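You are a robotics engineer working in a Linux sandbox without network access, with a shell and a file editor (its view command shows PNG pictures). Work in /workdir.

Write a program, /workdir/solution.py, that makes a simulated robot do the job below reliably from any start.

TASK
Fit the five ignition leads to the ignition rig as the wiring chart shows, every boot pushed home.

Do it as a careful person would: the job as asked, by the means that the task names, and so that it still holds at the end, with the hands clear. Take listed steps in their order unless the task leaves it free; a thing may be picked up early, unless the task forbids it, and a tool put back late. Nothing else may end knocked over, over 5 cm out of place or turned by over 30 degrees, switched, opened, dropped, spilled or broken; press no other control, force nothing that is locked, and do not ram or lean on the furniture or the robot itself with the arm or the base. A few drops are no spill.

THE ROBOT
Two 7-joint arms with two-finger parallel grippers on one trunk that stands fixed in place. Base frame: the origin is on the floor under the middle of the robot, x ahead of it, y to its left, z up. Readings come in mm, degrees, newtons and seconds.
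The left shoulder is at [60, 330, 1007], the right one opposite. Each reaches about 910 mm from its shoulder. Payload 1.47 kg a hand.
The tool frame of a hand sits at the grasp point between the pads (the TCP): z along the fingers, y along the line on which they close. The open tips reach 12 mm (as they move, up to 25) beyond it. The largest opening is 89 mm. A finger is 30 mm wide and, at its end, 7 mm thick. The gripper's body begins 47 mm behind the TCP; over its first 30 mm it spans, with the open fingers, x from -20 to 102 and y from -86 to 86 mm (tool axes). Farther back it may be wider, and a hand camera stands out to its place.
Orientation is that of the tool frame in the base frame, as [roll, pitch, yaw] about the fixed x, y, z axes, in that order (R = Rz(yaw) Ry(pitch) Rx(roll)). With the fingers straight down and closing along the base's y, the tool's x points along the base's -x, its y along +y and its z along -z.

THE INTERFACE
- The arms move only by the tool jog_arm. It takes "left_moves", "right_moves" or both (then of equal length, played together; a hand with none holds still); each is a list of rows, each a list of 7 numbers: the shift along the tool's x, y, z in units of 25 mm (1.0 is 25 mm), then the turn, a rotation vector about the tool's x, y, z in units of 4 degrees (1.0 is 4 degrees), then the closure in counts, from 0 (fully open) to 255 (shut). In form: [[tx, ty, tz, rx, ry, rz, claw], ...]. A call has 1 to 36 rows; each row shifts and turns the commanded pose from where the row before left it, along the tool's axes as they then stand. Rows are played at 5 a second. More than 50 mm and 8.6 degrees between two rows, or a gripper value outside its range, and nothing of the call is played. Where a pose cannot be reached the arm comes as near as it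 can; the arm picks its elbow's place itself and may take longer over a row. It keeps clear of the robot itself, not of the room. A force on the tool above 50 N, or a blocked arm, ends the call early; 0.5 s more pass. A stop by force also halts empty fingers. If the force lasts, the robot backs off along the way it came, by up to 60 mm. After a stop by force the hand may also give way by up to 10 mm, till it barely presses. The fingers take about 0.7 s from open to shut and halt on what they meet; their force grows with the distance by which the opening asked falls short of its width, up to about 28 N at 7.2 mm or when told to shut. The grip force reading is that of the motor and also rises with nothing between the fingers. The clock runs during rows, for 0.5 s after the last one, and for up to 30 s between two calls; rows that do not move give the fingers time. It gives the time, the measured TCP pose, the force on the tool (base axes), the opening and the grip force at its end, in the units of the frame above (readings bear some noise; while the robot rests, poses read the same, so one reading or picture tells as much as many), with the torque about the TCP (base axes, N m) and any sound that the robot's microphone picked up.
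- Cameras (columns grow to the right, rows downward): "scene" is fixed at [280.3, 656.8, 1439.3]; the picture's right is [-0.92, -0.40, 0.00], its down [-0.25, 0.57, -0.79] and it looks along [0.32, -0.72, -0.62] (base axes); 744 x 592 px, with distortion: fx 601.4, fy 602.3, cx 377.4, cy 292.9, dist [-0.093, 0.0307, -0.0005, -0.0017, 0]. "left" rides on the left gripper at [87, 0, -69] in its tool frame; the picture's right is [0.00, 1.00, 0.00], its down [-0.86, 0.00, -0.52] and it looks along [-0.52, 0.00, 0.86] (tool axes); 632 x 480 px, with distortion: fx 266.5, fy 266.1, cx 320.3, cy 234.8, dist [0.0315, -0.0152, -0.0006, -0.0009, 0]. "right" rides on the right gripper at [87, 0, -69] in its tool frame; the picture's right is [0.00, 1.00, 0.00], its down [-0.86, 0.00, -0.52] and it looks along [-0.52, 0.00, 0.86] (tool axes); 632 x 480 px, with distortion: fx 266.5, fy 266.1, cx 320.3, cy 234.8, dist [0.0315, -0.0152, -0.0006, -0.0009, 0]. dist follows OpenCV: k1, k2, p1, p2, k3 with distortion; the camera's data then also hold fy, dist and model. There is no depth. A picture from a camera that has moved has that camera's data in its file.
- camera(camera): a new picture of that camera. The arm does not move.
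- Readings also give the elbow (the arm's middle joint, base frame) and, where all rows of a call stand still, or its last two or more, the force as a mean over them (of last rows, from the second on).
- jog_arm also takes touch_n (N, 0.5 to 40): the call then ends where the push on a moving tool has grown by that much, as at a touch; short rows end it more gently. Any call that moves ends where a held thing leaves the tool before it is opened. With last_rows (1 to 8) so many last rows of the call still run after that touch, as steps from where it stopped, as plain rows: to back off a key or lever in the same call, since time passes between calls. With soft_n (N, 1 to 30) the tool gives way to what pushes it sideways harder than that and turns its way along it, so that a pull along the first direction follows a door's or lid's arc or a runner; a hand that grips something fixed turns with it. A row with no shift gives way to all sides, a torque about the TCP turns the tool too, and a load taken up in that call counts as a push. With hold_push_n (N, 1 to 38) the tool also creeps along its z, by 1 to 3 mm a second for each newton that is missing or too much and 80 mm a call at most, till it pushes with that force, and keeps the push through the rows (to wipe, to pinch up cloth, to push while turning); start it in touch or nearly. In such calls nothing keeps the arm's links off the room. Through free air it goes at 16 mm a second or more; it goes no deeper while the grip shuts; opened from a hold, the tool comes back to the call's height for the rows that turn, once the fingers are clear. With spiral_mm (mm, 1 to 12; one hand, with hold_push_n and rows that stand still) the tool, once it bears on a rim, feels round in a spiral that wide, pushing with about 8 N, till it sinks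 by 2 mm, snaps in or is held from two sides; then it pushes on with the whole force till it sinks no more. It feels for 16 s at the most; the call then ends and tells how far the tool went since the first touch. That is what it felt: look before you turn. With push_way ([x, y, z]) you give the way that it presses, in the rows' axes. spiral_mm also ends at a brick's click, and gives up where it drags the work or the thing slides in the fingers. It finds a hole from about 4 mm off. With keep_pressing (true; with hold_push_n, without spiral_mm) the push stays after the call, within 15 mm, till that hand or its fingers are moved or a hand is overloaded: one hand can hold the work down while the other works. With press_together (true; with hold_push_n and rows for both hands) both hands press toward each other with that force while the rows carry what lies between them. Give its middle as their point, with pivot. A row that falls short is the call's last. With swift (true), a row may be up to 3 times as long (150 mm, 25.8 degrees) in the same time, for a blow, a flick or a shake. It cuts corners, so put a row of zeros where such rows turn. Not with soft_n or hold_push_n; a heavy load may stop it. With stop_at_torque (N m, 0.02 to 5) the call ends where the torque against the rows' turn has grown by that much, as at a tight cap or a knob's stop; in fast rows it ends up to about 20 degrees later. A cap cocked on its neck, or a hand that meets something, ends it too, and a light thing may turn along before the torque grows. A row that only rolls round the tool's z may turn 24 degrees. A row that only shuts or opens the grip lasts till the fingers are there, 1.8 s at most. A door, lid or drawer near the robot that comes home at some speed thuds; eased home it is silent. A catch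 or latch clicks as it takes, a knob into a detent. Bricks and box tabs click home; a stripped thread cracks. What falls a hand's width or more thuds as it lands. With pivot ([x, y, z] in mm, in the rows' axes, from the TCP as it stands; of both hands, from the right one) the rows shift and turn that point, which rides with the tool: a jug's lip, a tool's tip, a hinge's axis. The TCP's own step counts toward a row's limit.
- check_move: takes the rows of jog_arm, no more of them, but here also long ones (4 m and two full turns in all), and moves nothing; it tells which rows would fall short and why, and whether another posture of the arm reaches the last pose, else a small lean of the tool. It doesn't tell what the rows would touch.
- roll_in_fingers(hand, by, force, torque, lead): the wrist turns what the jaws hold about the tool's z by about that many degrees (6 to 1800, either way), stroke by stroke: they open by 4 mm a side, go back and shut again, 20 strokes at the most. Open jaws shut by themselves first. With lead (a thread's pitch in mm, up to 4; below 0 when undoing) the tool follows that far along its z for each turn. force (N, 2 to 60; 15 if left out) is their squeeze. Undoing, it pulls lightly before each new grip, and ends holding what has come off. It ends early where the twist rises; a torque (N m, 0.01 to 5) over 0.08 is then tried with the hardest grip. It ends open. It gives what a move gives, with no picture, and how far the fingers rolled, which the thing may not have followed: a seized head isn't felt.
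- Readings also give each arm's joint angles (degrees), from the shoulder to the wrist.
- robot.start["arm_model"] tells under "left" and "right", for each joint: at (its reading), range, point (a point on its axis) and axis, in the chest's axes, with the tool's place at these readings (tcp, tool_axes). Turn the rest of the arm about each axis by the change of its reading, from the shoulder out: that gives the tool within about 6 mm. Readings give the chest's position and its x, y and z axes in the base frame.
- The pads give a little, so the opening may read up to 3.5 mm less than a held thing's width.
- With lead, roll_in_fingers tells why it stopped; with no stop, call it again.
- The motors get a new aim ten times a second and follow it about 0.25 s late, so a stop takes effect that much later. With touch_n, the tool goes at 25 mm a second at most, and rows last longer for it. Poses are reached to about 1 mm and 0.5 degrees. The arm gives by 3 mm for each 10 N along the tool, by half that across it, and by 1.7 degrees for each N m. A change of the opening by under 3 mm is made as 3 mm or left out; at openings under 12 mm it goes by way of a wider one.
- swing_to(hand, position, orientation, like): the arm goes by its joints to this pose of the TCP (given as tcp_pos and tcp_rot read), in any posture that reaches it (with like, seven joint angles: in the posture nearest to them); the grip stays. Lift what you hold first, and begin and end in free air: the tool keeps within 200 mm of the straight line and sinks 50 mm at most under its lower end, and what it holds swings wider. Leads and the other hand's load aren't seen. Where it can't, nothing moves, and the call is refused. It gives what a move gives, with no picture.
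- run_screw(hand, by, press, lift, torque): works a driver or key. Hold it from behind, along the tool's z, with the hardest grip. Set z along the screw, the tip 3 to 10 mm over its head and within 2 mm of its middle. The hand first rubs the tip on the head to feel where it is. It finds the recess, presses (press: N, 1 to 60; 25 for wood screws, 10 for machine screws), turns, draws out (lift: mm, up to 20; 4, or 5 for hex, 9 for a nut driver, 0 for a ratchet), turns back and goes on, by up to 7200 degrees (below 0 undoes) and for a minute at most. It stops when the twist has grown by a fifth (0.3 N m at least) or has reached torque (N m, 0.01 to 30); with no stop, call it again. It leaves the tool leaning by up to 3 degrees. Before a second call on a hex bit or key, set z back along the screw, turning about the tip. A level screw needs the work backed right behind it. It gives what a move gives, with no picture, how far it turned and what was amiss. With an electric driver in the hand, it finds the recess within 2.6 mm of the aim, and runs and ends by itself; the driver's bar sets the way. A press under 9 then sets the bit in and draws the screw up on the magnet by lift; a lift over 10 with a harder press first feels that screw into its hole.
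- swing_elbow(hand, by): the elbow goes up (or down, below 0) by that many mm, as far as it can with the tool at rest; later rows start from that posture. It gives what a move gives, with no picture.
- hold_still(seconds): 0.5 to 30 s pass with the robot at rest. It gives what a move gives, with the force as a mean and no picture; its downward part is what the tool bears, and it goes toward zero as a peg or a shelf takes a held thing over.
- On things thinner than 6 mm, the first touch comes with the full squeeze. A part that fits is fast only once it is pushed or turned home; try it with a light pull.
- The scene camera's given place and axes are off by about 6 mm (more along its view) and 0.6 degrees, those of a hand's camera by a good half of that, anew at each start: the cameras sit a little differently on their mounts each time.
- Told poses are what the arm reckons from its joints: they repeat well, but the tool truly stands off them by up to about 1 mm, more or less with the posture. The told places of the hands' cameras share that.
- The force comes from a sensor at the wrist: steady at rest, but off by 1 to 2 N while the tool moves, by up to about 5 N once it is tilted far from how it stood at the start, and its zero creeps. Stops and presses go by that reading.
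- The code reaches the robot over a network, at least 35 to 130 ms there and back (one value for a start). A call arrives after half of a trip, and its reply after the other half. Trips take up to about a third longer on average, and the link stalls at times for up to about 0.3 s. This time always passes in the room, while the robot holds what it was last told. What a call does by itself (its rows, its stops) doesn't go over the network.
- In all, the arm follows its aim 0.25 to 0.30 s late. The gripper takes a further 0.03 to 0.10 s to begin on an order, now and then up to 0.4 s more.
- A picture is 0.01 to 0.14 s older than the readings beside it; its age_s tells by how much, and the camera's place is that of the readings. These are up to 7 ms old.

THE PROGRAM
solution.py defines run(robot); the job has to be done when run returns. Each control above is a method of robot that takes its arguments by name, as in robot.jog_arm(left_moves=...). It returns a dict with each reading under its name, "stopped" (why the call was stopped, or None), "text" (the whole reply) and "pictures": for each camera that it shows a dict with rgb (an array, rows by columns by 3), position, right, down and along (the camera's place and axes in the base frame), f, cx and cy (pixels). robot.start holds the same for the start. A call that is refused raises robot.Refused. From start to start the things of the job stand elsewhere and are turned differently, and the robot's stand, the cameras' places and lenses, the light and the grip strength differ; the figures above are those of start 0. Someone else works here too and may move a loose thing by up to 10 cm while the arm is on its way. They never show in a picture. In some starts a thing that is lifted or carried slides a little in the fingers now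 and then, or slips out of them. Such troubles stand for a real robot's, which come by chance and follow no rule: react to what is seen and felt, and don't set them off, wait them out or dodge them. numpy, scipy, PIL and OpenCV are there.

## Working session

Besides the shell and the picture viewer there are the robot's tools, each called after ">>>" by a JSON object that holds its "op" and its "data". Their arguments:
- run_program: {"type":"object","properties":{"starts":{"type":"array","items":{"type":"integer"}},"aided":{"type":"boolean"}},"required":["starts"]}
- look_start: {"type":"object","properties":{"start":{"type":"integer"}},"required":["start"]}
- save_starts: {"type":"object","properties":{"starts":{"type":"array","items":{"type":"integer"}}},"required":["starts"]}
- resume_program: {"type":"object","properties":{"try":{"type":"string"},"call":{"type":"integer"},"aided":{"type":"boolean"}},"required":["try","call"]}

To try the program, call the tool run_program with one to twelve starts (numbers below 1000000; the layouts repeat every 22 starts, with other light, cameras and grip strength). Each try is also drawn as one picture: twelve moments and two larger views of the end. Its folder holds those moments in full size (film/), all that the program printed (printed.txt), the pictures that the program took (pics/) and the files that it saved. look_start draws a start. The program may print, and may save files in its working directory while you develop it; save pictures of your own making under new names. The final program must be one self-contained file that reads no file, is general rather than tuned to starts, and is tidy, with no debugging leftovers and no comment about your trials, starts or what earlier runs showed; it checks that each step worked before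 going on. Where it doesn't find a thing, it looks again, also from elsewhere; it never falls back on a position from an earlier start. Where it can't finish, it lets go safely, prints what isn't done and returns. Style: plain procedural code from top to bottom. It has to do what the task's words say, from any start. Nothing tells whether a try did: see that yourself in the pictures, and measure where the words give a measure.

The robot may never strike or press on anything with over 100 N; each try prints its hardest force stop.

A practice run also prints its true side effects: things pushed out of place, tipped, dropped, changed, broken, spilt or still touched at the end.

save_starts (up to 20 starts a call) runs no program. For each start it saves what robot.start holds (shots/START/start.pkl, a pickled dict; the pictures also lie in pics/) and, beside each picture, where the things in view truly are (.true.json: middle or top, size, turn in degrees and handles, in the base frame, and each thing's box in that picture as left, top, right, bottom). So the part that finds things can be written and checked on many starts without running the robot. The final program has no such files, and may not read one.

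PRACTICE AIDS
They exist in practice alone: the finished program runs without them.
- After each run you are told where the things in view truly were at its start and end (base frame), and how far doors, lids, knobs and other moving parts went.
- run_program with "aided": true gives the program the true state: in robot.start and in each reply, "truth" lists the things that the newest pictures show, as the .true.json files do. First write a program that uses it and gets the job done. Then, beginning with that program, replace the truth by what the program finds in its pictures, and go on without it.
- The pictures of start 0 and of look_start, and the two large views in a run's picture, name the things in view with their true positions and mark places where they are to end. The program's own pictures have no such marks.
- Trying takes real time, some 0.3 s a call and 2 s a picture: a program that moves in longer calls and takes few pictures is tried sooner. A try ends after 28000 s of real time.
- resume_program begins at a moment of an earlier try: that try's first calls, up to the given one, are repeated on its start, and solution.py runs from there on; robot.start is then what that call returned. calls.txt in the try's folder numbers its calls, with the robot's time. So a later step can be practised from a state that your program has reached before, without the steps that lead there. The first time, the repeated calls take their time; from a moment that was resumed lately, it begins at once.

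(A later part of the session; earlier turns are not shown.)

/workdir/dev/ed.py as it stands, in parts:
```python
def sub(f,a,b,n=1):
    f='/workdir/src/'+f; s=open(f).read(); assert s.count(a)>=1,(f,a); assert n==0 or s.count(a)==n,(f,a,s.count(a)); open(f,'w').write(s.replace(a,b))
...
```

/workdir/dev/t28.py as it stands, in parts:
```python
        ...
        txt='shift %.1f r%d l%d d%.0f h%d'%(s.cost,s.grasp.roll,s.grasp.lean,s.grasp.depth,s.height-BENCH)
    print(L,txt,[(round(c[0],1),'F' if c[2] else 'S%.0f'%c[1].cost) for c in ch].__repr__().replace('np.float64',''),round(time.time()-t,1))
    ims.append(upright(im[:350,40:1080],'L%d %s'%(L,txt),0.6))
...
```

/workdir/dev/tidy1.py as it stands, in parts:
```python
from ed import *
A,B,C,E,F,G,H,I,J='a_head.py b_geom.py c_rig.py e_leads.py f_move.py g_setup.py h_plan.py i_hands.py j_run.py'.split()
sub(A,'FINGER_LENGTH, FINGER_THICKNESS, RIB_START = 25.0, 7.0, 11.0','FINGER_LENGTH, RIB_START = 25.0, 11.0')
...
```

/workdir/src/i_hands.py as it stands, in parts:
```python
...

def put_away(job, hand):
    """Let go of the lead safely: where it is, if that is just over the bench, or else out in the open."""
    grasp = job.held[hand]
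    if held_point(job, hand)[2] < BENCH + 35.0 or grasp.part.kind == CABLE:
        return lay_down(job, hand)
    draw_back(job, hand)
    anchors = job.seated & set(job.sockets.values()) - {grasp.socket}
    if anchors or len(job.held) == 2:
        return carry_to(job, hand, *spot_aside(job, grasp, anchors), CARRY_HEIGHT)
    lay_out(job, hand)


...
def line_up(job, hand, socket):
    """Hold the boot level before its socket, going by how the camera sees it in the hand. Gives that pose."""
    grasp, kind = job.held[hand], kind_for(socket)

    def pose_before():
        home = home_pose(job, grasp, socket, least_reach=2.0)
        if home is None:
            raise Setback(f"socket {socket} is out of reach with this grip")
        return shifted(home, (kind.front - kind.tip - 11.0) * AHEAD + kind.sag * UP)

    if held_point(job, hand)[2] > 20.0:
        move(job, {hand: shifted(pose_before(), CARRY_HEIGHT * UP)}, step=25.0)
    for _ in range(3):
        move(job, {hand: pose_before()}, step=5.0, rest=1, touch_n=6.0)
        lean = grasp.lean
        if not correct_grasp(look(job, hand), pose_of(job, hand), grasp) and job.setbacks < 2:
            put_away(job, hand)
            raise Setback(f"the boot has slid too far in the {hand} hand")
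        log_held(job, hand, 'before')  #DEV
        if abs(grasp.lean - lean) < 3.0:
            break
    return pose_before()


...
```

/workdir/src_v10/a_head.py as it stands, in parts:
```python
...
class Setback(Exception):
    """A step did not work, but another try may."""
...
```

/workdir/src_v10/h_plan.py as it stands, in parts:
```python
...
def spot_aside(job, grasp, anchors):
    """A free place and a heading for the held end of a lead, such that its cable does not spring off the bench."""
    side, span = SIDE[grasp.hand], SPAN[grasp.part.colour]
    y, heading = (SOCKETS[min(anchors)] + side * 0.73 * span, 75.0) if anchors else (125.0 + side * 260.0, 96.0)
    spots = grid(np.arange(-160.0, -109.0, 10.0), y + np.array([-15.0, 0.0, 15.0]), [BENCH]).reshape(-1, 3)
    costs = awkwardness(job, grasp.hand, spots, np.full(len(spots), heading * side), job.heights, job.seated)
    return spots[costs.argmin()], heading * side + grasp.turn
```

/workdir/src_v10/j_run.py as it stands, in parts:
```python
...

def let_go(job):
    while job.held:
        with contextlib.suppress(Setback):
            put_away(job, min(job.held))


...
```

>>> {"op": "resume_program", "data": {"try": "042_start171", "call": 391, "aided": true}}

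```text
start 171: the program ran to its end; ended at 1363 s after 261 calls; force stops 0; side effects: none; picture: runs/054_start171/film.png
truly, at the start (base frame, mm): plug lead middle [438.0, 24.0, 744.0]; long boot middle [428.0, 298.0, 748.0], turned 1.0 degrees; short boot middle [441.0, -240.0, 747.0], turned 1.0 degrees; plug lead middle [541.0, -61.0, 744.0]; long boot middle [578.0, 210.0, 755.0], turned -6.0 degrees; short boot middle [526.0, -324.0, 747.0], turned -1.0 degrees; plug lead middle [638.0, 89.0, 771.0]; long boot middle [636.0, 356.0, 748.0], turned 174.0 degrees; short boot middle [714.0, -153.0, 814.0], turned 25.0 degrees; plug lead middle [579.0, 86.0, 744.0]; long boot middle [571.0, 359.0, 748.0], turned -2.0 degrees; short boot middle [565.0, -177.0, 747.0], turned -9.0 degrees; coil lead middle [603.0, -137.0, 744.0]; short boot middle [597.0, 31.0, 748.0], turned 3.0 degrees; short boot middle [612.0, -306.0, 747.0], turned 4.0 degrees
truly, at the end (base frame, mm): plug lead middle [528.0, 125.0, 778.0]; long boot middle [656.0, 260.0, 798.0], turned -91.0 degrees; short boot middle [660.0, -5.0, 798.0], turned 92.0 degrees; plug lead middle [520.0, -10.0, 768.0]; long boot middle [657.0, 80.0, 798.0], turned -89.0 degrees; short boot middle [659.0, -96.0, 797.0], turned 94.0 degrees; plug lead middle [519.0, 49.0, 771.0]; long boot middle [656.0, 140.0, 798.0], turned -88.0 degrees; short boot middle [660.0, -35.0, 798.0], turned 90.0 degrees; plug lead middle [539.0, 37.0, 780.0]; long boot middle [656.0, 200.0, 798.0], turned -88.0 degrees; short boot middle [660.0, -125.0, 798.0], turned 90.0 degrees; coil lead middle [571.0, -136.0, 792.0]; short boot middle [660.0, -65.0, 798.0], turned -88.0 degrees; short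 boot middle [660.0, -205.0, 798.0], turned 91.0 degrees; box of valve collets middle [580.0, -570.0, 756.0], turned -90.0 degrees
truly, parts that move: brown carton left bottom flap turns from 90 (shut) to 0 (open) degrees: 0 at the start, 0 to 0 on the way, 0 at the end; brown carton left wall turns from 90 (shut) to 0 (open) degrees: 2 at the start, 2 to 2 on the way, 2 at the end
Trying again, as socket A is out of reach with this grip.
['1', '2', '3', '4', 'A', 'B', 'C', 'D', 'coil', 'middle']
```

```bash
cd /workdir && sed 's/ J \[.*\]//; s/np.float64//g' runs/054_start171/log.txt | grep -v "push\|survey\|withdraw\| pic " | cut -c1-165 | head -110
```

```text
  #1 767.0 line_up R [-44.   59.5  17.8] [-0.1 -0.1  0.1] F [ 0.6 -0.1  0.3] w 14.8  
   INHAND [ -4.    8.3 -29.7] 49.8
  #3 770.3 carry_to R [-44.6  60.5  63.1] [-0.1 -0.   0.1] F [ 0.4 -0.1  0.1] w 14.8  
  #4 778.2 carry_to R [-135.3  -83.5   63.6] [-79.1  -0.2   0. ] F [0.5 0.8 0.2] w 14.8  
  #5 780.5 carry_to R [-155.3 -111.3   63.4] [-95.6  -0.5  -0.2] F [0.2 5.1 0.2] w 14.8  
  #6 783.4 carry_to R [-155.9 -119.2   28.6] [-95.5  -0.8   0. ] F [0.4 4.5 0.6] w 14.8 row 11 (right hand): the force on the tool changed by as much as was asked; t
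  #7 786.4 lay_down R [-156.2 -116.6  -10.4] [-95.3  -1.2   0. ] F [0.3 3.4 1.2] w 14.8 row 12 (right hand): the force on the tool changed by as much as was asked; t
  #8 787.7 set_opening R [-155.7 -118.2  -11.2] [-95.3  -1.2   0. ] F [ 0.3 -0.2  0.4] w 19.6  
SETBACK the boot has slid too far in the right hand
   LAYOUT left red 0.0 [-125.5  390.1   43.2] [-175.   -85.   -59.2]
  #12 795.8 lay_out R [-124.8 -301.3  189.9] [-8.5 -7.8  0. ] F [0.4 0.2 0.8] w 88.4  
  #13 796.7 lay_out L [-133.7  382.2   62.7] [45.1 -0.5 -0.6] F [-0.1 -0.5  0. ] w 11.2  
  #14 804.6 lay_out L [-172.4  547.9  100.1] [66.9 -0.5 -0.5] F [-0.1 -1.6 -0.3] w 11.2  
  #15 812.5 lay_out L [-212.2  717.9  134.9] [88.6 -0.1 -0.1] F [-0.1 -1.3 -0.2] w 11.2  
  #16 813.8 lay_out L [-214.9  728.5  137.6] [90.1 -0.1 -0.1] F [-0.2 -0.4  0. ] w 11.2  
  #17 821.7 lay_out L [-202.3  583.3  233.8] [ 89.8   0.2 -10.5] F [ 0.1 -0.2 -0.2] w 11.2  
  #18 829.5 lay_out L [-188.7  436.   330.9] [ 90.4  -0.1 -21.3] F [ 0.3 -0.2 -0.4] w 11.2  
  #19 837.4 lay_out L [-176.   288.3  427. ] [ 90.2   0.1 -32. ] F [ 0.4 -0.6 -1.3] w 11.2  
  #20 843.7 lay_out L [-165.8  176.4  502.1] [ 90.4  -0.1 -40.1] F [ 0.8 -0.3 -2.1] w 11.2  
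  #21 851.6 lay_out L [-167.1    5.4  491.6] [ 89.6   0.4 -40.4] F [ 0.5 -0.5 -1.4] w 11.2  
  #22 854.3 lay_out L [-166.8  -19.   490.5] [ 89.7   0.3 -40.4] F [ 0.4 -0.8 -1.5] w 11.2  
  #23 863.0 lay_out L [-161.7  126.1  398. ] [ 89.8   0.2 -22.5] F [ 0.3 -0.4 -0.4] w 11.2  
  #24 868.6 lay_out L [-158.4  226.1  334.2] [89.9  0.4 -9.9] F [ 0.2 -0.4  0.1] w 11.2  
  #25 876.5 lay_out L [-157.3  318.7  187.9] [89.8 -0.4 -4.6] F [ 0.  -0.4  0.4] w 11.2  
  #26 883.6 lay_out L [-155.8  399.2   59.1] [90.  -0.5  0.2] F [ 0.  -0.5  0.2] w 11.2  
  #28 885.2 carry_to L [-156.2  399.4   63.5] [90.  -0.5  0.2] F [-0.1 -0.5  0.3] w 11.2  
  #29 887.3 carry_to L [-174.2  415.1   61.9] [90.   0.1 -0.2] F [-0.1 -0.5  0.2] w 11.2  
  #30 891.8 carry_to L [-176.1  441.8  -13. ] [89.9 -0.1  0.3] F [-0.2 -0.3  0.2] w 11.2  
  #31 893.7 lay_down L [-175.8  441.9  -31.3] [90.  -0.1  0.3] F [-0.1 -0.2  0.7] w 11.2  
  #32 895.0 set_opening L [-175.8  441.9  -31.3] [90.  -0.1  0.3] F [ 0.  -0.4  0.5] w 21.2  
  #36 903.2 swing L [-124.5  440.   190.3] [ 8.  -8.2  0.1] F [-0.1 -0.5  0.5] w 88.8  
   OUT {'4': (-0.25), '3': (0.5), 'C': (1.5), 'D': (0.5), 'B': (0.5), '2': (0.0)}
STEP red 1 A 0 t 914.6
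   LEAD red bur 0.0 ('l', [-176.0, 452.0], 84) ('r', [-196.0, -80.0], -72)
   LEAD blue bur 0.0 ('l', [-148.0, -134.0], 90) ('r', [-190.0, -474.0], -102)
   CHOICE 2.0 fit_red [-176.  452.]
  #46 921.9 aim_at_boot L [-112.6  423.1   84.2] [84.  -7.9 26. ] F [-0.4 -0.5  1. ] w 88.8  
  #48 925.6 hover L [-177.7  441.2   27.9] [84.   0.1  0.1] F [ 0.2 -0.2  0.6] w 88.8  
   TRUTH quality 0.81 9.0 est [-176.6  452.7  -49.6] 87.2 -1.8 err(along,across,z) [ 0.3 -0.3 -0.4] yaw -6.0 tilt 89
   GRASP left 9.0 along -11.0 turn 0.0 lean 0.0 roll 0.0 depth 6.5
  #50 928.9 close_on L [-176.1  441.5   -3.9] [87.3 -0.2  0. ] F [ 0.  -0.2  0.6] w 24.8  
  #51 932.0 close_on L [-177.2  441.5  -31.6] [87.3 -0.2  0. ] F [ 0.1 -0.4  0.6] w 24.8  
  #52 933.2 set_opening L [-177.4  441.5  -31.6] [87.3 -0.  -0.5] F [ 0.1 -0.4  0.7] w 11.2  
  #53 936.5 aim_at_boot R [-140.   -38.8   82.5] [-72.2  -7.9 -25.9] F [0.4 0.  1.4] w 88.4  
  #55 940.0 hover R [-199.3  -70.8   27.5] [-72.2  -0.1  -0.2] F [0.3 0.3 0.9] w 88.4  
   TRUTH quality 0.76 8.0 est [-196.8  -79.3  -51.4] -77.5 -5.6 err(along,across,z) [-0.3 -0.1 -1.1] yaw 9.0 tilt 88
   GRASP right 8.0 along -10.0 turn 0.0 lean 0.0 roll 0.0 depth 6.5
  #57 943.0 close_on R [-198.4  -69.    -4.3] [-77.4  -0.1  -0.2] F [0.2 0.3 0.6] w 23.6  
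  #58 946.1 close_on R [-198.7  -69.2  -32.5] [-77.4   0.4   0.3] F [0.3 0.3 0.7] w 23.6  
  #59 947.4 set_opening R [-198.7  -69.2  -32.5] [-77.4   0.4   0.3] F [0.3 0.3 0.6] w 14.8  
  #60 949.1 fit_red L [-177.   440.2  -11.3] [87.3 -0.1 -0.1] F [ 0.  -0.2  0.3] w 11.2  
  #61 952.5 goes_taut L [-176.3  453.3  -12.1] [87.3 -0.2 -0.1] F [-0.1 -2.7  0.2] w 11.2 row 14 (left hand): the force on the tool changed by as much as was asked; 
   TAUT 458.3 468.6 True
  #62 954.6 fit_red L [-175.9  423.7   63.4] [87.2 -0.1 -0.1] F [ 0.  -0.3  0. ] w 11.2  
  #63 958.2 fit_red R [-79.9  58.9  63.2] [-0.2  0.2  0.2] F [0.3 0.1 0.5] w 15.6  
  #64 959.6 line_up R [-43.5  59.7  62.9] [0.3 0.  0.2] F [ 0.2 -0.1  0.4] w 15.6  
  #65 962.9 line_up R [-43.7  60.7  17. ] [-0.2 -0.  -0.3] F [0.3 0.2 0.7] w 15.6  
   INHAND [ -1.3   0.5 -22.5] 2.0
   HELD before right assumed [-10.7  -0.   14.5] -22.5032660108393 true-assumed [ 0.7 -0.1 -0.2] yaw 120.0 tilt 113
SETBACK socket A is out of reach with this grip
  #67 964.0 carry_to L [-133.8  391.8   62.5] [45.2  0.2  0.2] F [-0.2 -0.3  0.1] w 11.2  
  #68 966.7 carry_to L [-126.2  362.7   62.3] [95.6 -0.4 -0.1] F [0.  0.  0.3] w 11.6  
  #69 971.2 carry_to L [-129.2  388.8  -14.5] [96.   0.1  0. ] F [-0.1 -0.2  0.3] w 11.2  
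  #70 973.1 lay_down L [-129.4  388.9  -32.1] [96.   0.1  0. ] F [-0.1 -0.1  0.3] w 11.2  
  #71 974.3 set_opening L [-129.4  388.7  -31.9] [95.9  0.1 -0. ] F [ 0.1 -0.5  0.8] w 22.0  
   LAYOUT right red 0.0 [-33.1  60.7   2.7] [-175.   310.   -59.2]
  #75 982.7 lay_out L [-124.7  500.7  191.1] [ 8.  -8.   0.1] F [-0.1 -0.6  0.7] w 88.8  
  #76 985.5 lay_out R [-43.9  60.6  59.8] [-0.2 -0.  -0.3] F [0.3 0.3 0.4] w 15.6  
  #77 993.4 lay_out R [ -93.1 -106.    82.1] [-25.9  -6.8  -0.3] F [0.3 1.1 0.7] w 15.2  
  #78 1001.3 lay_out R [-143.1 -274.6  104.2] [-52.7 -13.5   0. ] F [0.9 0.6 0.4] w 15.2  
  #79 1009.2 lay_out R [-193.4 -444.1  127.4] [-78.9 -19.6  -0.3] F [0.9 0.5 0.1] w 15.2  
  #80 1013.1 lay_out R [-214.8 -515.9  136.6] [-90.  -22.6  -0.4] F [1.  0.4 0. ] w 15.2  
  #81 1021.0 lay_out R [-201.6 -370.4  231.4] [-90.3 -22.7  10. ] F [ 0.8 -0.2 -0.1] w 15.2  
  #82 1028.8 lay_out R [-188.7 -221.8  328.9] [-89.9 -22.3  20.6] F [ 1.2 -0.2 -0.6] w 15.2  
  #83 1036.7 lay_out R [-174.7  -72.6  425.4] [-90.2 -22.6  31. ] F [ 1.2 -0.5 -0.9] w 15.2  
  #84 1043.2 lay_out R [-162.9   44.7  501.2] [-90.1 -22.6  39.3] F [ 1.2 -0.5 -1.9] w 15.2  
  #85 1051.1 lay_out R [-164.9  218.6  493.5] [-90.2 -22.6  39.6] F [ 1.2 -0.7 -1.3] w 15.2  
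  #86 1052.8 lay_out R [-165.5  240.5  492.5] [-90.2 -22.6  39.6] F [ 1.3 -0.7 -1.3] w 15.2  
  #87 1060.6 lay_out R [-160.4   93.1  400.1] [-89.8 -22.2  22.1] F [ 1.2  0.1 -0.6] w 14.8  
  #88 1066.3 lay_out R [-157.3   -8.9  335.4] [-89.8 -22.4  10.2] F [ 1.2  0.1 -0.2] w 14.8  
  #89 1074.2 lay_out R [-156.2 -101.5  188.7] [-90.2 -22.5   4.7] F [1.1 0.2 0. ] w 14.8  
  #90 1081.3 lay_out R [-156.1 -184.4   59.8] [-90.  -22.6   0.2] F [ 1.   0.3 -0.1] w 14.8  
  #92 1083.8 carry_to R [-156.  -184.2   62. ] [-90.  -22.5   0.2] F [ 1.   0.3 -0.1] w 14.8  
  #93 1086.0 carry_to R [-175. -197.   63.] [-90.1 -22.4  -0.2] F [ 1.2  0.3 -0.1] w 14.8  
  #94 1090.4 carry_to R [-174.8 -223.   -13.5] [-90.  -22.6   0.1] F [1.1 0.4 0.3] w 14.8  
  #95 1092.3 lay_down R [-174.7 -223.5  -29. ] [-90.  -22.6   0.1] F [1.1 0.  0.8] w 14.8 row 6 (right hand): the force on the tool changed by as much as was asked; 
  #96 1093.6 set_opening R [-174.7 -223.4  -29. ] [-90.  -22.6   0.1] F [1.  0.1 0.4] w 19.6  
  #98 1096.7 swing L [-123.9  440.5  190.4] [ 8.  -7.9  0.1] F [-0.1 -0.4  0.6] w 88.8  
  #102 1106.0 swing R [-124.6 -240.6  191.1] [-8.1 -7.8 -0.1] F [0.4 0.2 0.4] w 88.4  
   OUT {'4': (-0.5), '3': (0.25), 'D': (-0.5), '2': (0.0), 'B': (-0.25), 'C': (0.75)}
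STEP red 1 A 0 t 1115.9
   LEAD red bur 0.0 ('l', [-160.0, 306.0], 72) ('r', [-176.0, -226.0], -84)
   LEAD blue bur 0.0 ('l', [-148.0, -138.0], 84) ('r', [-190.0, -472.0], -102)
   CHOICE 2.0 fit_red [-160.  306.]
  #111 1122.6 aim_at_boot L [-104.8  265.    84.3] [71.8 -7.8 26. ] F [-0.5 -0.6  1. ] w 88.8  
  #113 1126.5 hover L [-164.6  294.7   27.8] [72.2 -0.2  0.2] F [ 0.2 -0.4  0.5] w 88.8  
   TRUTH quality 0.81 9.0 est [-161.6  302.9  -49.6] 72.5 -7.0 err(along,across,z) [ 1.5  0.2 -1.4] yaw -34.0 tilt 83
   GRASP left 9.0 along -11.0 turn 0.0 lean 0.0 roll 0.0 depth 6.5
  #115 1129.8 close_on L [-164.1  292.5   -3.9] [72.7  0.1 -0.2] F [-0.1 -0.7  0.6] w 24.8  
  #116 1132.9 close_on L [-164.8  292.6  -31.6] [72.2 -0.2  0.1] F [ 0.  -0.2  0.6] w 24.8  
  #117 1134.2 set_opening L [-165.   292.6  -31.7] [72.2 -0.2  0.2] F [ 0.1 -0.2  0.6] w 11.2  
  #118 1137.9 aim_at_boot R [-112.7 -197.4   82.7] [-84.   -8.3 -26.3] F [0.8 0.1 1.2] w 88.4  
  #120 1141.4 hover R [-177.8 -215.    27.7] [-83.9   0.3   0.2] F [0.4 0.4 0.5] w 88.4  
   TRUTH quality 0.78 8.0 est [-175.4 -226.8  -51.3] -85.1 -6.3 err(along,across,z) [-0.8  0.2 -1.1] yaw -1.0 tilt 87
   GRASP right 8.0 along -10.0 turn 0.0 lean 0.0 roll 0.0 depth 6.5
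  #122 1144.4 close_on R [-176.4 -217.2   -5.4] [-85.    0.1   0. ] F [0.5 0.5 0.4] w 23.2  
  #123 1147.5 close_on R [-176.1 -217.6  -31.7] [-85.5  -0.4  -0. ] F [0.5 0.6 0.4] w 23.2  
  #124 1148.8 set_opening R [-176.2 -217.6  -31.7] [-85.5  -0.4  -0.1] F [0.5 0.4 0.5] w 14.8  
  #125 1150.5 fit_red L [-164.9  291.3  -11.7] [72.2 -0.2  0.1] F [-0.1 -0.2 -0.1] w 11.2  
  #126 1154.2 goes_taut L [-164.7  306.2  -11.9] [72.2 -0.2  0.1] F [ 0.1 -2.8  0. ] w 11.2 row 16 (left hand): the force on the tool changed by as much as was asked
```

```bash
cd /workdir/dev && cat > p_tmp.py <<'E'
from ed import *
sub('i_hands.py',"""            put_away(job, hand)
            raise Setback(f"the boot has slid""","""            raise Setback(f"the boot has slid""")
sub('j_run.py',"""def let_go(job):
""",'''def let_go(job):
    """Empty the hands, first one that has failed at a socket, as its grip may be poor."""
''')
sub('j_run.py',"put_away(job, min(job.held))","put_away(job, min(job.held, key=lambda hand: (job.held[hand].socket is None, hand)))")
sub('h_plan.py',"(125.0 + side * 260.0, 96.0)","(145.0 + side * 240.0, 96.0)")
E
python3 p_tmp.py && cd .. && ./build.sh dev && python3 -c "print([(s,s%22) for s in (377,382,337,252,262,365,298,322,296,347,342,205)])"
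```

```text
1672 solution.py
[(377, 3), (382, 8), (337, 7), (252, 10), (262, 20), (365, 13), (298, 12), (322, 14), (296, 10), (347, 17), (342, 12), (205, 7)]
```

>>> {"op": "run_program", "data": {"starts": [377,382,337,252,262,365,298,322,296,347,205,170]}}

```text
start 377: the program ran to its end; ended at 676 s after 416 calls; force stops 0; side effects: none; picture: runs/055_start377/film.png
truly, at the start (base frame, mm): plug lead middle [316.0, 24.0, 744.0]; long boot middle [319.0, 298.0, 748.0], turned -1.0 degrees; short boot middle [307.0, -239.0, 747.0], turned -1.0 degrees; plug lead middle [491.0, -82.0, 744.0]; long boot middle [502.0, 192.0, 748.0], turned -3.0 degrees; short boot middle [474.0, -345.0, 747.0], turned -3.0 degrees; plug lead middle [392.0, 32.0, 744.0]; long boot middle [413.0, 305.0, 748.0], turned -5.0 degrees; short boot middle [366.0, -231.0, 747.0], turned -5.0 degrees; plug lead middle [445.0, 28.0, 744.0]; long boot middle [460.0, 301.0, 748.0], turned -4.0 degrees; short boot middle [425.0, -235.0, 747.0], turned -4.0 degrees; coil lead middle [524.0, -132.0, 744.0]; short boot middle [525.0, 36.0, 747.0], turned -1.0 degrees; short boot middle [520.0, -301.0, 747.0], turned -1.0 degrees
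truly, at the end (base frame, mm): plug lead middle [427.0, 124.0, 780.0]; long boot middle [557.0, 260.0, 798.0], turned -88.0 degrees; short boot middle [560.0, -5.0, 798.0], turned 92.0 degrees; plug lead middle [421.0, -6.0, 769.0]; long boot middle [556.0, 80.0, 798.0], turned -89.0 degrees; short boot middle [560.0, -96.0, 798.0], turned 93.0 degrees; plug lead middle [439.0, 36.0, 782.0]; long boot middle [556.0, 200.0, 798.0], turned -88.0 degrees; short boot middle [560.0, -125.0, 798.0], turned 92.0 degrees; plug lead middle [420.0, 49.0, 772.0]; long boot middle [557.0, 140.0, 798.0], turned -88.0 degrees; short boot middle [560.0, -35.0, 798.0], turned 90.0 degrees; coil lead middle [471.0, -136.0, 793.0]; short boot middle [560.0, -65.0, 798.0], turned -88.0 degrees; short boot middle [559.0, -205.0, 798.0], turned 89.0 degrees; box of valve collets middle [480.0, -570.0, 756.0], turned -90.0 degrees
All five leads are fitted.

start 382: the program ran to its end; ended at 856 s after 482 calls; force stops 0; side effects: none; picture: runs/055_start382/film.png
truly, at the start (base frame, mm): plug lead middle [462.0, 93.0, 745.0]; long boot middle [468.0, 365.0, 748.0], turned -4.0 degrees; short boot middle [433.0, -166.0, 748.0], turned -15.0 degrees; plug lead middle [462.0, 3.0, 749.0]; long boot middle [449.0, 276.0, 754.0], turned -167.0 degrees; short boot middle [463.0, -260.0, 747.0], turned 2.0 degrees; plug lead middle [515.0, 0.0, 744.0]; long boot middle [515.0, 273.0, 748.0], turned -1.0 degrees; short boot middle [510.0, -264.0, 747.0], turned -1.0 degrees; plug lead middle [561.0, 102.0, 744.0]; long boot middle [556.0, 375.0, 748.0], turned 0.0 degrees; short boot middle [560.0, -162.0, 747.0], turned 0.0 degrees; coil lead middle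 [608.0, -43.0, 744.0]; short boot middle [582.0, 124.0, 747.0], turned 8.0 degrees; short boot middle [631.0, -210.0, 747.0], turned 8.0 degrees
truly, at the end (base frame, mm): plug lead middle [527.0, 73.0, 779.0]; long boot middle [656.0, 210.0, 798.0], turned -89.0 degrees; short boot middle [660.0, -55.0, 798.0], turned -91.0 degrees; plug lead middle [541.0, -12.0, 782.0]; long boot middle [657.0, 149.0, 798.0], turned 90.0 degrees; short boot middle [660.0, -175.0, 798.0], turned 89.0 degrees; plug lead middle [520.0, 1.0, 770.0]; long boot middle [657.0, 90.0, 798.0], turned -88.0 degrees; short boot middle [660.0, -85.0, 798.0], turned 90.0 degrees; plug lead middle [527.0, -36.0, 769.0]; long boot middle [656.0, 30.0, 798.0], turned -90.0 degrees; short boot middle [660.0, -146.0, 798.0], turned 94.0 degrees; coil lead middle [571.0, -186.0, 792.0]; short boot middle [660.0, -115.0, 798.0], turned -88.0 degrees; short boot middle [660.0, -255.0, 798.0], turned 93.0 degrees; box of valve collets middle [580.0, -620.0, 756.0], turned -90.0 degrees
Trying again, as the boot has slid too far in the right hand.
All five leads are fitted.

start 337: the program ran to its end; ended at 722 s after 431 calls; force stops 0; side effects: none; picture: runs/055_start337/film.png
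truly, at the start (base frame, mm): plug lead middle [326.0, 87.0, 744.0]; long boot middle [321.0, 361.0, 748.0], turned 0.0 degrees; short boot middle [325.0, -176.0, 747.0], turned 0.0 degrees; plug lead middle [375.0, 71.0, 744.0]; long boot middle [370.0, 345.0, 748.0], turned 0.0 degrees; short boot middle [374.0, -192.0, 747.0], turned 0.0 degrees; plug lead middle [463.0, -8.0, 744.0]; long boot middle [476.0, 266.0, 748.0], turned -3.0 degrees; short boot middle [445.0, -271.0, 747.0], turned -3.0 degrees; plug lead middle [534.0, 31.0, 744.0]; long boot middle [521.0, 305.0, 748.0], turned 2.0 degrees; short boot middle [541.0, -232.0, 747.0], turned 2.0 degrees; coil lead middle [508.0, -61.0, 744.0]; short boot middle [518.0, 108.0, 747.0], turned -4.0 degrees; short boot middle [494.0, -229.0, 747.0], turned -4.0 degrees; wiring chart middle [825.0, -24.0, 873.0], turned -88.0 degrees
truly, at the end (base frame, mm): plug lead middle [428.0, 174.0, 779.0]; long boot middle [557.0, 310.0, 798.0], turned -87.0 degrees; short boot middle [560.0, 45.0, 798.0], turned 93.0 degrees; plug lead middle [420.0, 100.0, 770.0]; long boot middle [557.0, 190.0, 798.0], turned -88.0 degrees; short boot middle [560.0, 15.0, 798.0], turned 91.0 degrees; plug lead middle [439.0, 88.0, 781.0]; long boot middle [556.0, 250.0, 798.0], turned -88.0 degrees; short boot middle [560.0, -75.0, 798.0], turned 91.0 degrees; plug lead middle [428.0, 49.0, 770.0]; long boot middle [556.0, 130.0, 798.0], turned -90.0 degrees; short boot middle [560.0, -46.0, 798.0], turned 94.0 degrees; coil lead middle [470.0, -85.0, 795.0]; short boot middle [560.0, -15.0, 798.0], turned -90.0 degrees; short boot middle [560.0, -155.0, 798.0], turned -90.0 degrees; box of valve collets middle [480.0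, -520.0, 756.0], turned -90.0 degrees
All five leads are fitted.

start 252: the program ran to its end; ended at 720 s after 430 calls; force stops 0; side effects: none; picture: runs/055_start252/film.png
truly, at the start (base frame, mm): plug lead middle [421.0, 149.0, 744.0]; long boot middle [417.0, 423.0, 748.0], turned 0.0 degrees; short boot middle [418.0, -115.0, 747.0], turned 0.0 degrees; plug lead middle [503.0, 2.0, 744.0]; long boot middle [477.0, 275.0, 748.0], turned 5.0 degrees; short boot middle [540.0, -260.0, 747.0], turned 10.0 degrees; plug lead middle [558.0, 66.0, 746.0]; long boot middle [603.0, 329.0, 748.0], turned 0.0 degrees; short boot middle [420.0, -149.0, 748.0], turned -55.0 degrees; plug lead middle [583.0, -14.0, 746.0]; long boot middle [538.0, 256.0, 748.0], turned 7.0 degrees; short boot middle [626.0, -274.0, 747.0], turned 10.0 degrees; coil lead middle [617.0, 18.0, 748.0]; short boot middle [640.0, 185.0, 747.0], turned 178.0 degrees; short boot middle [574.0, -144.0, 748.0], turned -20.0 degrees
truly, at the end (base frame, mm): plug lead middle [520.0, 40.0, 770.0]; long boot middle [656.0, 130.0, 798.0], turned -89.0 degrees; short boot middle [660.0, -46.0, 798.0], turned 94.0 degrees; plug lead middle [528.0, 176.0, 777.0]; long boot middle [657.0, 310.0, 798.0], turned -88.0 degrees; short boot middle [660.0, 45.0, 797.0], turned 94.0 degrees; plug lead middle [544.0, 86.0, 767.0]; long boot middle [656.0, 250.0, 798.0], turned -88.0 degrees; short boot middle [660.0, -75.0, 798.0], turned 93.0 degrees; plug lead middle [519.0, 100.0, 772.0]; long boot middle [656.0, 190.0, 798.0], turned -89.0 degrees; short boot middle [660.0, 15.0, 798.0], turned 90.0 degrees; coil lead middle [571.0, -84.0, 794.0]; short boot middle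 [660.0, -15.0, 798.0], turned 91.0 degrees; short boot middle [660.0, -155.0, 798.0], turned 88.0 degrees; box of valve collets middle [580.0, -520.0, 756.0], turned -90.0 degrees
All five leads are fitted.

start 262: the program ran to its end; ended at 971 s after 538 calls; force stops 0; side effects: none; picture: runs/055_start262/film.png
truly, at the start (base frame, mm): plug lead middle [381.0, -2.0, 744.0]; long boot middle [366.0, 272.0, 748.0], turned 2.0 degrees; short boot middle [389.0, -266.0, 747.0], turned 2.0 degrees; plug lead middle [444.0, -90.0, 744.0]; long boot middle [419.0, 183.0, 748.0], turned 5.0 degrees; short boot middle [479.0, -352.0, 747.0], turned 11.0 degrees; plug lead middle [493.0, 2.0, 747.0]; long boot middle [466.0, 274.0, 748.0], turned 0.0 degrees; short boot middle [562.0, -250.0, 748.0], turned 9.0 degrees; plug lead middle [565.0, 67.0, 744.0]; long boot middle [597.0, 339.0, 748.0], turned -8.0 degrees; short boot middle [513.0, -190.0, 748.0], turned -15.0 degrees; coil lead middle [531.0, -152.0, 747.0]; short boot middle [504.0, 13.0, 747.0], turned 12.0 degrees; short boot middle [534.0, -320.0, 747.0], turned -180.0 degrees
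truly, at the end (base frame, mm): plug lead middle [469.0, 0.0, 771.0]; long boot middle [607.0, 90.0, 798.0], turned -89.0 degrees; short boot middle [610.0, -85.0, 798.0], turned 90.0 degrees; plug lead middle [477.0, 75.0, 778.0]; long boot middle [606.0, 210.0, 797.0], turned -87.0 degrees; short boot middle [610.0, -55.0, 798.0], turned 92.0 degrees; plug lead middle [470.0, -61.0, 769.0]; long boot middle [606.0, 30.0, 798.0], turned -88.0 degrees; short boot middle [610.0, -146.0, 798.0], turned 94.0 degrees; plug lead middle [491.0, -13.0, 782.0]; long boot middle [607.0, 150.0, 798.0], turned 90.0 degrees; short boot middle [609.0, -175.0, 798.0], turned 90.0 degrees; coil lead middle [521.0, -186.0, 793.0]; short boot middle [610.0, -115.0, 798.0], turned -89.0 degrees; short boot middle [610.0, -255.0, 798.0], turned 91.0 degrees; box of valve collets middle [530.0, -620.0, 756.0], turned -90.0 degrees
Trying again, as the lead does not lie free.
Trying again, as the lead does not lie free.
All five leads are fitted.

start 365: the program ran to its end; ended at 735 s after 452 calls; force stops 0; side effects: none; picture: runs/055_start365/film.png
truly, at the start (base frame, mm): plug lead middle [340.0, 14.0, 744.0]; long boot middle [326.0, 288.0, 748.0], turned 3.0 degrees; short boot middle [349.0, -249.0, 747.0], turned 5.0 degrees; plug lead middle [371.0, 109.0, 744.0]; long boot middle [375.0, 383.0, 748.0], turned -3.0 degrees; short boot middle [386.0, -153.0, 747.0], turned 9.0 degrees; plug lead middle [537.0, 222.0, 746.0]; long boot middle [568.0, 493.0, 748.0], turned -3.0 degrees; short boot middle [478.0, -35.0, 748.0], turned -19.0 degrees; plug lead middle [476.0, 55.0, 744.0]; long boot middle [509.0, 327.0, 748.0], turned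 -7.0 degrees; short boot middle [439.0, -206.0, 747.0], turned -7.0 degrees; coil lead middle [537.0, 67.0, 745.0]; short boot middle [466.0, 216.0, 749.0], turned 29.0 degrees; short boot middle [562.0, -98.0, 747.0], turned 1.0 degrees
truly, at the end (base frame, mm): plug lead middle [440.0, 139.0, 783.0]; long boot middle [557.0, 300.0, 798.0], turned -87.0 degrees; short boot middle [560.0, -25.0, 798.0], turned 91.0 degrees; plug lead middle [427.0, 223.0, 781.0]; long boot middle [556.0, 360.0, 798.0], turned -87.0 degrees; short boot middle [560.0, 95.0, 798.0], turned 92.0 degrees; plug lead middle [427.0, 108.0, 770.0]; long boot middle [556.0, 180.0, 798.0], turned -90.0 degrees; short boot middle [560.0, 4.0, 798.0], turned 96.0 degrees; plug lead middle [420.0, 149.0, 770.0]; long boot middle [556.0, 240.0, 798.0], turned -87.0 degrees; short boot middle [560.0, 65.0, 798.0], turned 91.0 degrees; coil lead middle [471.0, -36.0, 791.0]; short boot middle [560.0, 35.0, 798.0], turned -89.0 degrees; short boot middle [560.0, -105.0, 798.0], turned 92.0 degrees; box of valve collets middle [480.0, -470.0, 756.0], turned -90.0 degrees
All five leads are fitted.

start 298: the program ran to its end; ended at 706 s after 446 calls; force stops 0; side effects: none; picture: runs/055_start298/film.png
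truly, at the start (base frame, mm): plug lead middle [448.0, 185.0, 746.0]; long boot middle [435.0, 459.0, 748.0], turned 0.0 degrees; short boot middle [493.0, -73.0, 754.0], turned 19.0 degrees; plug lead middle [449.0, 97.0, 744.0]; long boot middle [470.0, 370.0, 748.0], turned -4.0 degrees; short boot middle [425.0, -166.0, 747.0], turned -3.0 degrees; plug lead middle [501.0, 51.0, 744.0]; long boot middle [522.0, 324.0, 748.0], turned -5.0 degrees; short boot middle [476.0, -212.0, 747.0], turned -5.0 degrees; plug lead middle [625.0, 52.0, 744.0]; long boot middle [603.0, 325.0, 748.0], turned 4.0 degrees; short boot middle [641.0, -211.0, 747.0], turned 4.0 degrees; coil lead middle [581.0, -36.0, 744.0]; short boot middle [593.0, 132.0, 747.0], turned -5.0 degrees; short boot middle [565.0, -203.0, 747.0], turned -5.0 degrees
truly, at the end (base frame, mm): plug lead middle [540.0, 137.0, 781.0]; long boot middle [657.0, 300.0, 798.0], turned 91.0 degrees; short boot middle [660.0, -25.0, 798.0], turned 77.0 degrees; plug lead middle [527.0, 225.0, 777.0]; long boot middle [656.0, 360.0, 798.0], turned -88.0 degrees; short boot middle [659.0, 95.0, 798.0], turned 95.0 degrees; plug lead middle [519.0, 149.0, 771.0]; long boot middle [656.0, 240.0, 798.0], turned -88.0 degrees; short boot middle [659.0, 65.0, 798.0], turned 90.0 degrees; plug lead middle [526.0, 82.0, 768.0]; long boot middle [656.0, 180.0, 798.0], turned -88.0 degrees; short boot middle [660.0, 4.0, 798.0], turned 95.0 degrees; coil lead middle [571.0, -35.0, 793.0]; short boot middle [660.0, 35.0, 798.0], turned 90.0 degrees; short boot middle [660.0, -105.0, 798.0], turned 89.0 degrees; box of valve collets middle [580.0, -470.0, 756.0], turned -90.0 degrees
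All five leads are fitted.

start 322: the program ran to its end; ended at 838 s after 489 calls; force stops 0; side effects: none; picture: runs/055_start322/film.png
truly, at the start (base frame, mm): plug lead middle [421.0, 110.0, 744.0]; long boot middle [412.0, 384.0, 748.0], turned 1.0 degrees; short boot middle [424.0, -154.0, 747.0], turned 1.0 degrees; plug lead middle [564.0, 47.0, 748.0]; long boot middle [587.0, 321.0, 748.0], turned -5.0 degrees; short boot middle [527.0, -214.0, 748.0], turned 171.0 degrees; plug lead middle [556.0, 236.0, 745.0]; long boot middle [484.0, 499.0, 748.0], turned 9.0 degrees; short boot middle [644.0, -12.0, 748.0], turned 13.0 degrees; plug lead middle [530.0, 157.0, 746.0]; long boot middle [562.0, 429.0, 749.0], turned -12.0 degrees; short boot middle [508.0, -105.0, 747.0], turned -1.0 degrees; coil lead middle [619.0, 62.0, 744.0]; short boot middle [620.0, 231.0, 747.0], turned 0.0 degrees; short boot middle [610.0, -106.0, 747.0], turned -3.0 degrees
truly, at the end (base frame, mm): plug lead middle [520.0, 93.0, 769.0]; long boot middle [656.0, 180.0, 798.0], turned -89.0 degrees; short boot middle [660.0, 4.0, 798.0], turned 95.0 degrees; plug lead middle [538.0, 136.0, 782.0]; long boot middle [656.0, 300.0, 798.0], turned 92.0 degrees; short boot middle [659.0, -25.0, 798.0], turned -90.0 degrees; plug lead middle [518.0, 152.0, 778.0]; long boot middle [657.0, 240.0, 798.0], turned 91.0 degrees; short boot middle [660.0, 65.0, 797.0], turned -86.0 degrees; plug lead middle [526.0, 224.0, 778.0]; long boot middle [657.0, 360.0, 798.0], turned -90.0 degrees; short boot middle [660.0, 95.0, 798.0], turned -91.0 degrees; coil lead middle [571.0, -35.0, 793.0]; short boot middle [660.0, 35.0, 798.0], turned -89.0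 degrees; short boot middle [660.0, -105.0, 798.0], turned 90.0 degrees; box of valve collets middle [580.0, -470.0, 756.0], turned -90.0 degrees
Trying again, as a finger came down on something.
All five leads are fitted.

start 296: the program ran to its end; ended at 737 s after 433 calls; force stops 0; side effects: none; picture: runs/055_start296/film.png
truly, at the start (base frame, mm): plug lead middle [421.0, 149.0, 744.0]; long boot middle [417.0, 423.0, 748.0], turned 0.0 degrees; short boot middle [418.0, -115.0, 747.0], turned 0.0 degrees; plug lead middle [503.0, 2.0, 744.0]; long boot middle [477.0, 275.0, 748.0], turned 5.0 degrees; short boot middle [540.0, -260.0, 747.0], turned 10.0 degrees; plug lead middle [558.0, 66.0, 746.0]; long boot middle [603.0, 329.0, 748.0], turned 0.0 degrees; short boot middle [420.0, -149.0, 748.0], turned -55.0 degrees; plug lead middle [583.0, -14.0, 746.0]; long boot middle [538.0, 256.0, 748.0], turned 7.0 degrees; short boot middle [626.0, -274.0, 747.0], turned 10.0 degrees; coil lead middle [617.0, 18.0, 748.0]; short boot middle [640.0, 185.0, 747.0], turned 178.0 degrees; short boot middle [574.0, -144.0, 748.0], turned -20.0 degrees
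truly, at the end (base frame, mm): plug lead middle [520.0, 40.0, 770.0]; long boot middle [657.0, 130.0, 798.0], turned -89.0 degrees; short boot middle [659.0, -46.0, 798.0], turned 94.0 degrees; plug lead middle [528.0, 176.0, 777.0]; long boot middle [657.0, 310.0, 798.0], turned -88.0 degrees; short boot middle [660.0, 45.0, 797.0], turned 95.0 degrees; plug lead middle [544.0, 87.0, 767.0]; long boot middle [656.0, 250.0, 797.0], turned -86.0 degrees; short boot middle [660.0, -75.0, 798.0], turned 92.0 degrees; plug lead middle [519.0, 100.0, 772.0]; long boot middle [657.0, 190.0, 798.0], turned -89.0 degrees; short boot middle [660.0, 15.0, 798.0], turned 90.0 degrees; coil lead middle [569.0, -84.0, 794.0]; short boot middle [659.0, -15.0, 798.0], turned -91.0 degrees; short boot middle [660.0, -155.0, 797.0], turned -91.0 degrees; box of valve collets middle [580.0, -520.0, 756.0], turned -90.0 degrees
All five leads are fitted.

start 347: the program ran to its end; ended at 825 s after 472 calls; force stops 0; side effects: none; picture: runs/055_start347/film.png
truly, at the start (base frame, mm): plug lead middle [438.0, 24.0, 744.0]; long boot middle [428.0, 298.0, 748.0], turned 1.0 degrees; short boot middle [441.0, -240.0, 747.0], turned 1.0 degrees; plug lead middle [541.0, -61.0, 744.0]; long boot middle [578.0, 210.0, 755.0], turned -6.0 degrees; short boot middle [526.0, -324.0, 747.0], turned -1.0 degrees; plug lead middle [638.0, 89.0, 771.0]; long boot middle [636.0, 356.0, 748.0], turned 174.0 degrees; short boot middle [714.0, -153.0, 814.0], turned 25.0 degrees; plug lead middle [579.0, 86.0, 744.0]; long boot middle [571.0, 359.0, 748.0], turned -2.0 degrees; short boot middle [565.0, -177.0, 747.0], turned -9.0 degrees; coil lead middle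 [603.0, -137.0, 744.0]; short boot middle [597.0, 31.0, 748.0], turned 3.0 degrees; short boot middle [612.0, -306.0, 747.0], turned 4.0 degrees
truly, at the end (base frame, mm): plug lead middle [540.0, 36.0, 781.0]; long boot middle [657.0, 200.0, 798.0], turned -88.0 degrees; short boot middle [660.0, -125.0, 798.0], turned 91.0 degrees; plug lead middle [520.0, -9.0, 768.0]; long boot middle [657.0, 80.0, 798.0], turned -89.0 degrees; short boot middle [659.0, -96.0, 798.0], turned 95.0 degrees; plug lead middle [527.0, 124.0, 779.0]; long boot middle [656.0, 260.0, 798.0], turned -88.0 degrees; short boot middle [660.0, -5.0, 798.0], turned 92.0 degrees; plug lead middle [520.0, 50.0, 772.0]; long boot middle [657.0, 140.0, 798.0], turned -88.0 degrees; short boot middle [660.0, -35.0, 798.0], turned 90.0 degrees; coil lead middle [571.0, -136.0, 791.0]; short boot middle [660.0, -65.0, 798.0], turned -88.0 degrees; short boot middle [660.0, -205.0, 798.0], turned 91.0 degrees; box of valve collets middle [580.0, -570.0, 756.0], turned -90.0 degrees
All five leads are fitted.

start 205: the program ran to its end; ended at 791 s after 472 calls; force stops 0; side effects: none; picture: runs/055_start205/film.png
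truly, at the start (base frame, mm): plug lead middle [326.0, 87.0, 744.0]; long boot middle [321.0, 361.0, 748.0], turned 0.0 degrees; short boot middle [325.0, -176.0, 747.0], turned 0.0 degrees; plug lead middle [375.0, 71.0, 744.0]; long boot middle [370.0, 345.0, 748.0], turned 0.0 degrees; short boot middle [374.0, -192.0, 747.0], turned 0.0 degrees; plug lead middle [463.0, -8.0, 744.0]; long boot middle [476.0, 266.0, 748.0], turned -3.0 degrees; short boot middle [445.0, -271.0, 747.0], turned -3.0 degrees; plug lead middle [534.0, 31.0, 744.0]; long boot middle [521.0, 305.0, 748.0], turned 2.0 degrees; short boot middle [541.0, -232.0, 747.0], turned 2.0 degrees; coil lead middle [508.0, -61.0, 744.0]; short boot middle [518.0, 108.0, 747.0], turned -4.0 degrees; short boot middle [494.0, -229.0, 747.0], turned -4.0 degrees; wiring chart middle [825.0, -24.0, 873.0], turned -88.0 degrees
truly, at the end (base frame, mm): plug lead middle [427.0, 174.0, 779.0]; long boot middle [556.0, 310.0, 798.0], turned -87.0 degrees; short boot middle [560.0, 45.0, 798.0], turned 93.0 degrees; plug lead middle [420.0, 100.0, 769.0]; long boot middle [557.0, 190.0, 798.0], turned -88.0 degrees; short boot middle [560.0, 15.0, 798.0], turned 91.0 degrees; plug lead middle [439.0, 88.0, 781.0]; long boot middle [557.0, 250.0, 798.0], turned -88.0 degrees; short boot middle [560.0, -75.0, 798.0], turned 91.0 degrees; plug lead middle [428.0, 49.0, 770.0]; long boot middle [557.0, 130.0, 798.0], turned -89.0 degrees; short boot middle [559.0, -46.0, 798.0], turned 94.0 degrees; coil lead middle [471.0, -84.0, 796.0]; short boot middle [560.0, -15.0, 798.0], turned 93.0 degrees; short boot middle [560.0, -155.0, 798.0], turned -82.0 degrees; box of valve collets middle [480.0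, -520.0, 756.0], turned -90.0 degrees
Trying again, as the lead does not lie free.
All five leads are fitted.

start 170: the program ran to its end; ended at 679 s after 419 calls; force stops 0; side effects: none; picture: runs/055_start170/film.png
truly, at the start (base frame, mm): plug lead middle [459.0, 143.0, 744.0]; long boot middle [475.0, 417.0, 748.0], turned -4.0 degrees; short boot middle [440.0, -120.0, 747.0], turned -4.0 degrees; plug lead middle [521.0, -97.0, 746.0]; long boot middle [483.0, 174.0, 748.0], turned 3.0 degrees; short boot middle [574.0, -355.0, 747.0], turned 13.0 degrees; plug lead middle [514.0, -1.0, 748.0]; long boot middle [494.0, 270.0, 748.0], turned 11.0 degrees; short boot middle [495.0, -264.0, 748.0], turned 175.0 degrees; plug lead middle [624.0, -63.0, 744.0]; long boot middle [618.0, 211.0, 748.0], turned 1.0 degrees; short boot middle [624.0, -327.0, 747.0], turned 1.0 degrees; coil lead middle [587.0, -65.0, 744.0]; short boot middle [579.0, 103.0, 747.0], turned 2.0 degrees; short boot middle [592.0, -234.0, 747.0], turned 2.0 degrees
truly, at the end (base frame, mm): plug lead middle [519.0, 50.0, 772.0]; long boot middle [657.0, 140.0, 798.0], turned -88.0 degrees; short boot middle [660.0, -35.0, 798.0], turned 92.0 degrees; plug lead middle [541.0, 37.0, 783.0]; long boot middle [656.0, 200.0, 798.0], turned 89.0 degrees; short boot middle [660.0, -125.0, 798.0], turned 89.0 degrees; plug lead middle [525.0, 122.0, 783.0]; long boot middle [657.0, 260.0, 798.0], turned -92.0 degrees; short boot middle [660.0, -5.0, 798.0], turned -90.0 degrees; plug lead middle [521.0, -4.0, 769.0]; long boot middle [656.0, 80.0, 798.0], turned -87.0 degrees; short boot middle [660.0, -95.0, 798.0], turned 93.0 degrees; coil lead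 middle [570.0, -135.0, 793.0]; short boot middle [660.0, -65.0, 798.0], turned -90.0 degrees; short boot middle [660.0, -205.0, 798.0], turned -90.0 degrees; box of valve collets middle [580.0, -570.0, 756.0], turned -90.0 degrees
All five leads are fitted.
```

```bash
cd /workdir && for s in 382 262 205 322; do echo == $s; sed 's/ J \[.*\]//; s/np.float64//g' runs/055_start$s/log.txt | grep -B6 "SETBACK" | cut -c1-165; done
```

```text
== 382
  #288 478.1 fit_red L [-213.2  448.7   63.7] [86.8  0.5 -0.1] F [-0.2  1.1 -1. ] w 11.5  
  #289 481.9 fit_red R [-80.2  60.5  62.1] [ 0.2 -0.  -0.1] F [0.4 0.1 0.1] w 15.1  
  #290 483.3 line_up R [-43.8  60.1  62.8] [ 0.1 -0.1 -0.1] F [-0.   0.1 -0.5] w 15.1  
  #291 486.5 line_up R [-43.2  60.2  17.2] [-0.4 -0.2  0.3] F [0.5 0.  0. ] w 15.1  
  #292 pic 58 right ['line_up', 'insert']
   INHAND [-6.3  1.7 14.7] 70.1
SETBACK the boot has slid too far in the right hand
== 262
   OUT {'C': (-0.25), 'B': (0.5), 'A': (0.0), '4': (-0.25), 'D': (0.75), '3': (-1.0), '1': (0.25), '2': (-1.25)}
STEP blue middle coil 0 t 725.8
   LEAD blue bur 0.0 ('l', [-56.0, -68.0], 84) ('r', [-54.0, -408.0], -84)
   SHIFT 2.7 right blue 3.5 [ -60.6 -142.9  -55.7] -> [-136.2 -167.   -59.2] 123 48
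  #405 733.0 hover R [ -59.9 -142.7   26.8] [-93.1   0.2   0.1] F [ 0.4 -0.1 -0.3] w 88.8  
  #406 pic 78 right ['hover', 'aim_at_cable']
SETBACK the lead does not lie free
--
   OUT {'C': (-0.5), 'B': (0.25), 'A': (-0.5), '4': (0.0), 'D': (0.25), '3': (-0.75), '1': (0.25), '2': (-0.75)}
STEP blue middle coil 0 t 751.5
   LEAD blue bur 0.0 ('l', [-56.0, -70.0], 84) ('r', [-54.0, -408.0], -84)
   SHIFT 2.8 right blue 3.5 [ -59.7 -160.9  -55.7] -> [-127.1 -180.1  -59.2] 123 54
  #419 758.3 hover R [ -59.1 -160.8   27.6] [-86.2   0.2   0.2] F [ 0.5 -0.1 -0.5] w 88.8  
  #420 pic 83 right ['hover', 'aim_at_cable']
SETBACK the lead does not lie free
== 205
   CHOICE 7.6 fit_red [-246.  376.]
   CHOICE 3.8 shift_lead 1.5 [-140.  250.] [-170.  340.]
  #210 355.6 aim_at_boot L [-89.  203.2  84.5] [65.9 -7.8 26. ] F [-0.6  0.3  0.2] w 88.8  
  #211 pic 44 left ['aim_at_boot', 'pick']
  #212 359.5 hover L [-145.1  240.5   28.6] [66.3 -0.4  0.2] F [0.1 0.8 0.1] w 88.8  
  #213 pic 45 left ['hover', 'aim_at_boot']
SETBACK the lead does not lie free
== 322
  #93 pic 29 left ['aim_at_boot', 'pick']
  #94 203.4 hover L [-98.7 291.4  29.5] [71.9 -0.3 13.9] F [ 0.4 -0.1  0.3] w 89.0  
  #95 pic 30 left ['hover', 'aim_at_boot']
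   GRASP left 9.0 along -11.0 turn 0.0 lean 0.0 roll 14.0 depth 3.3
  #96 207.2 close_on L [-107.2  293.6   -2.3] [76.3  0.1 14.3] F [ 0.4 -0.2  0.3] w 25.0  
  #97 210.4 close_on L [-112.5  295.4  -25.4] [76.7 -0.3 14. ] F [ 0.2 -0.1  2. ] w 25.0 row 12 (left hand): the force on the tool changed by as much as was asked; t
SETBACK a finger came down on something
```

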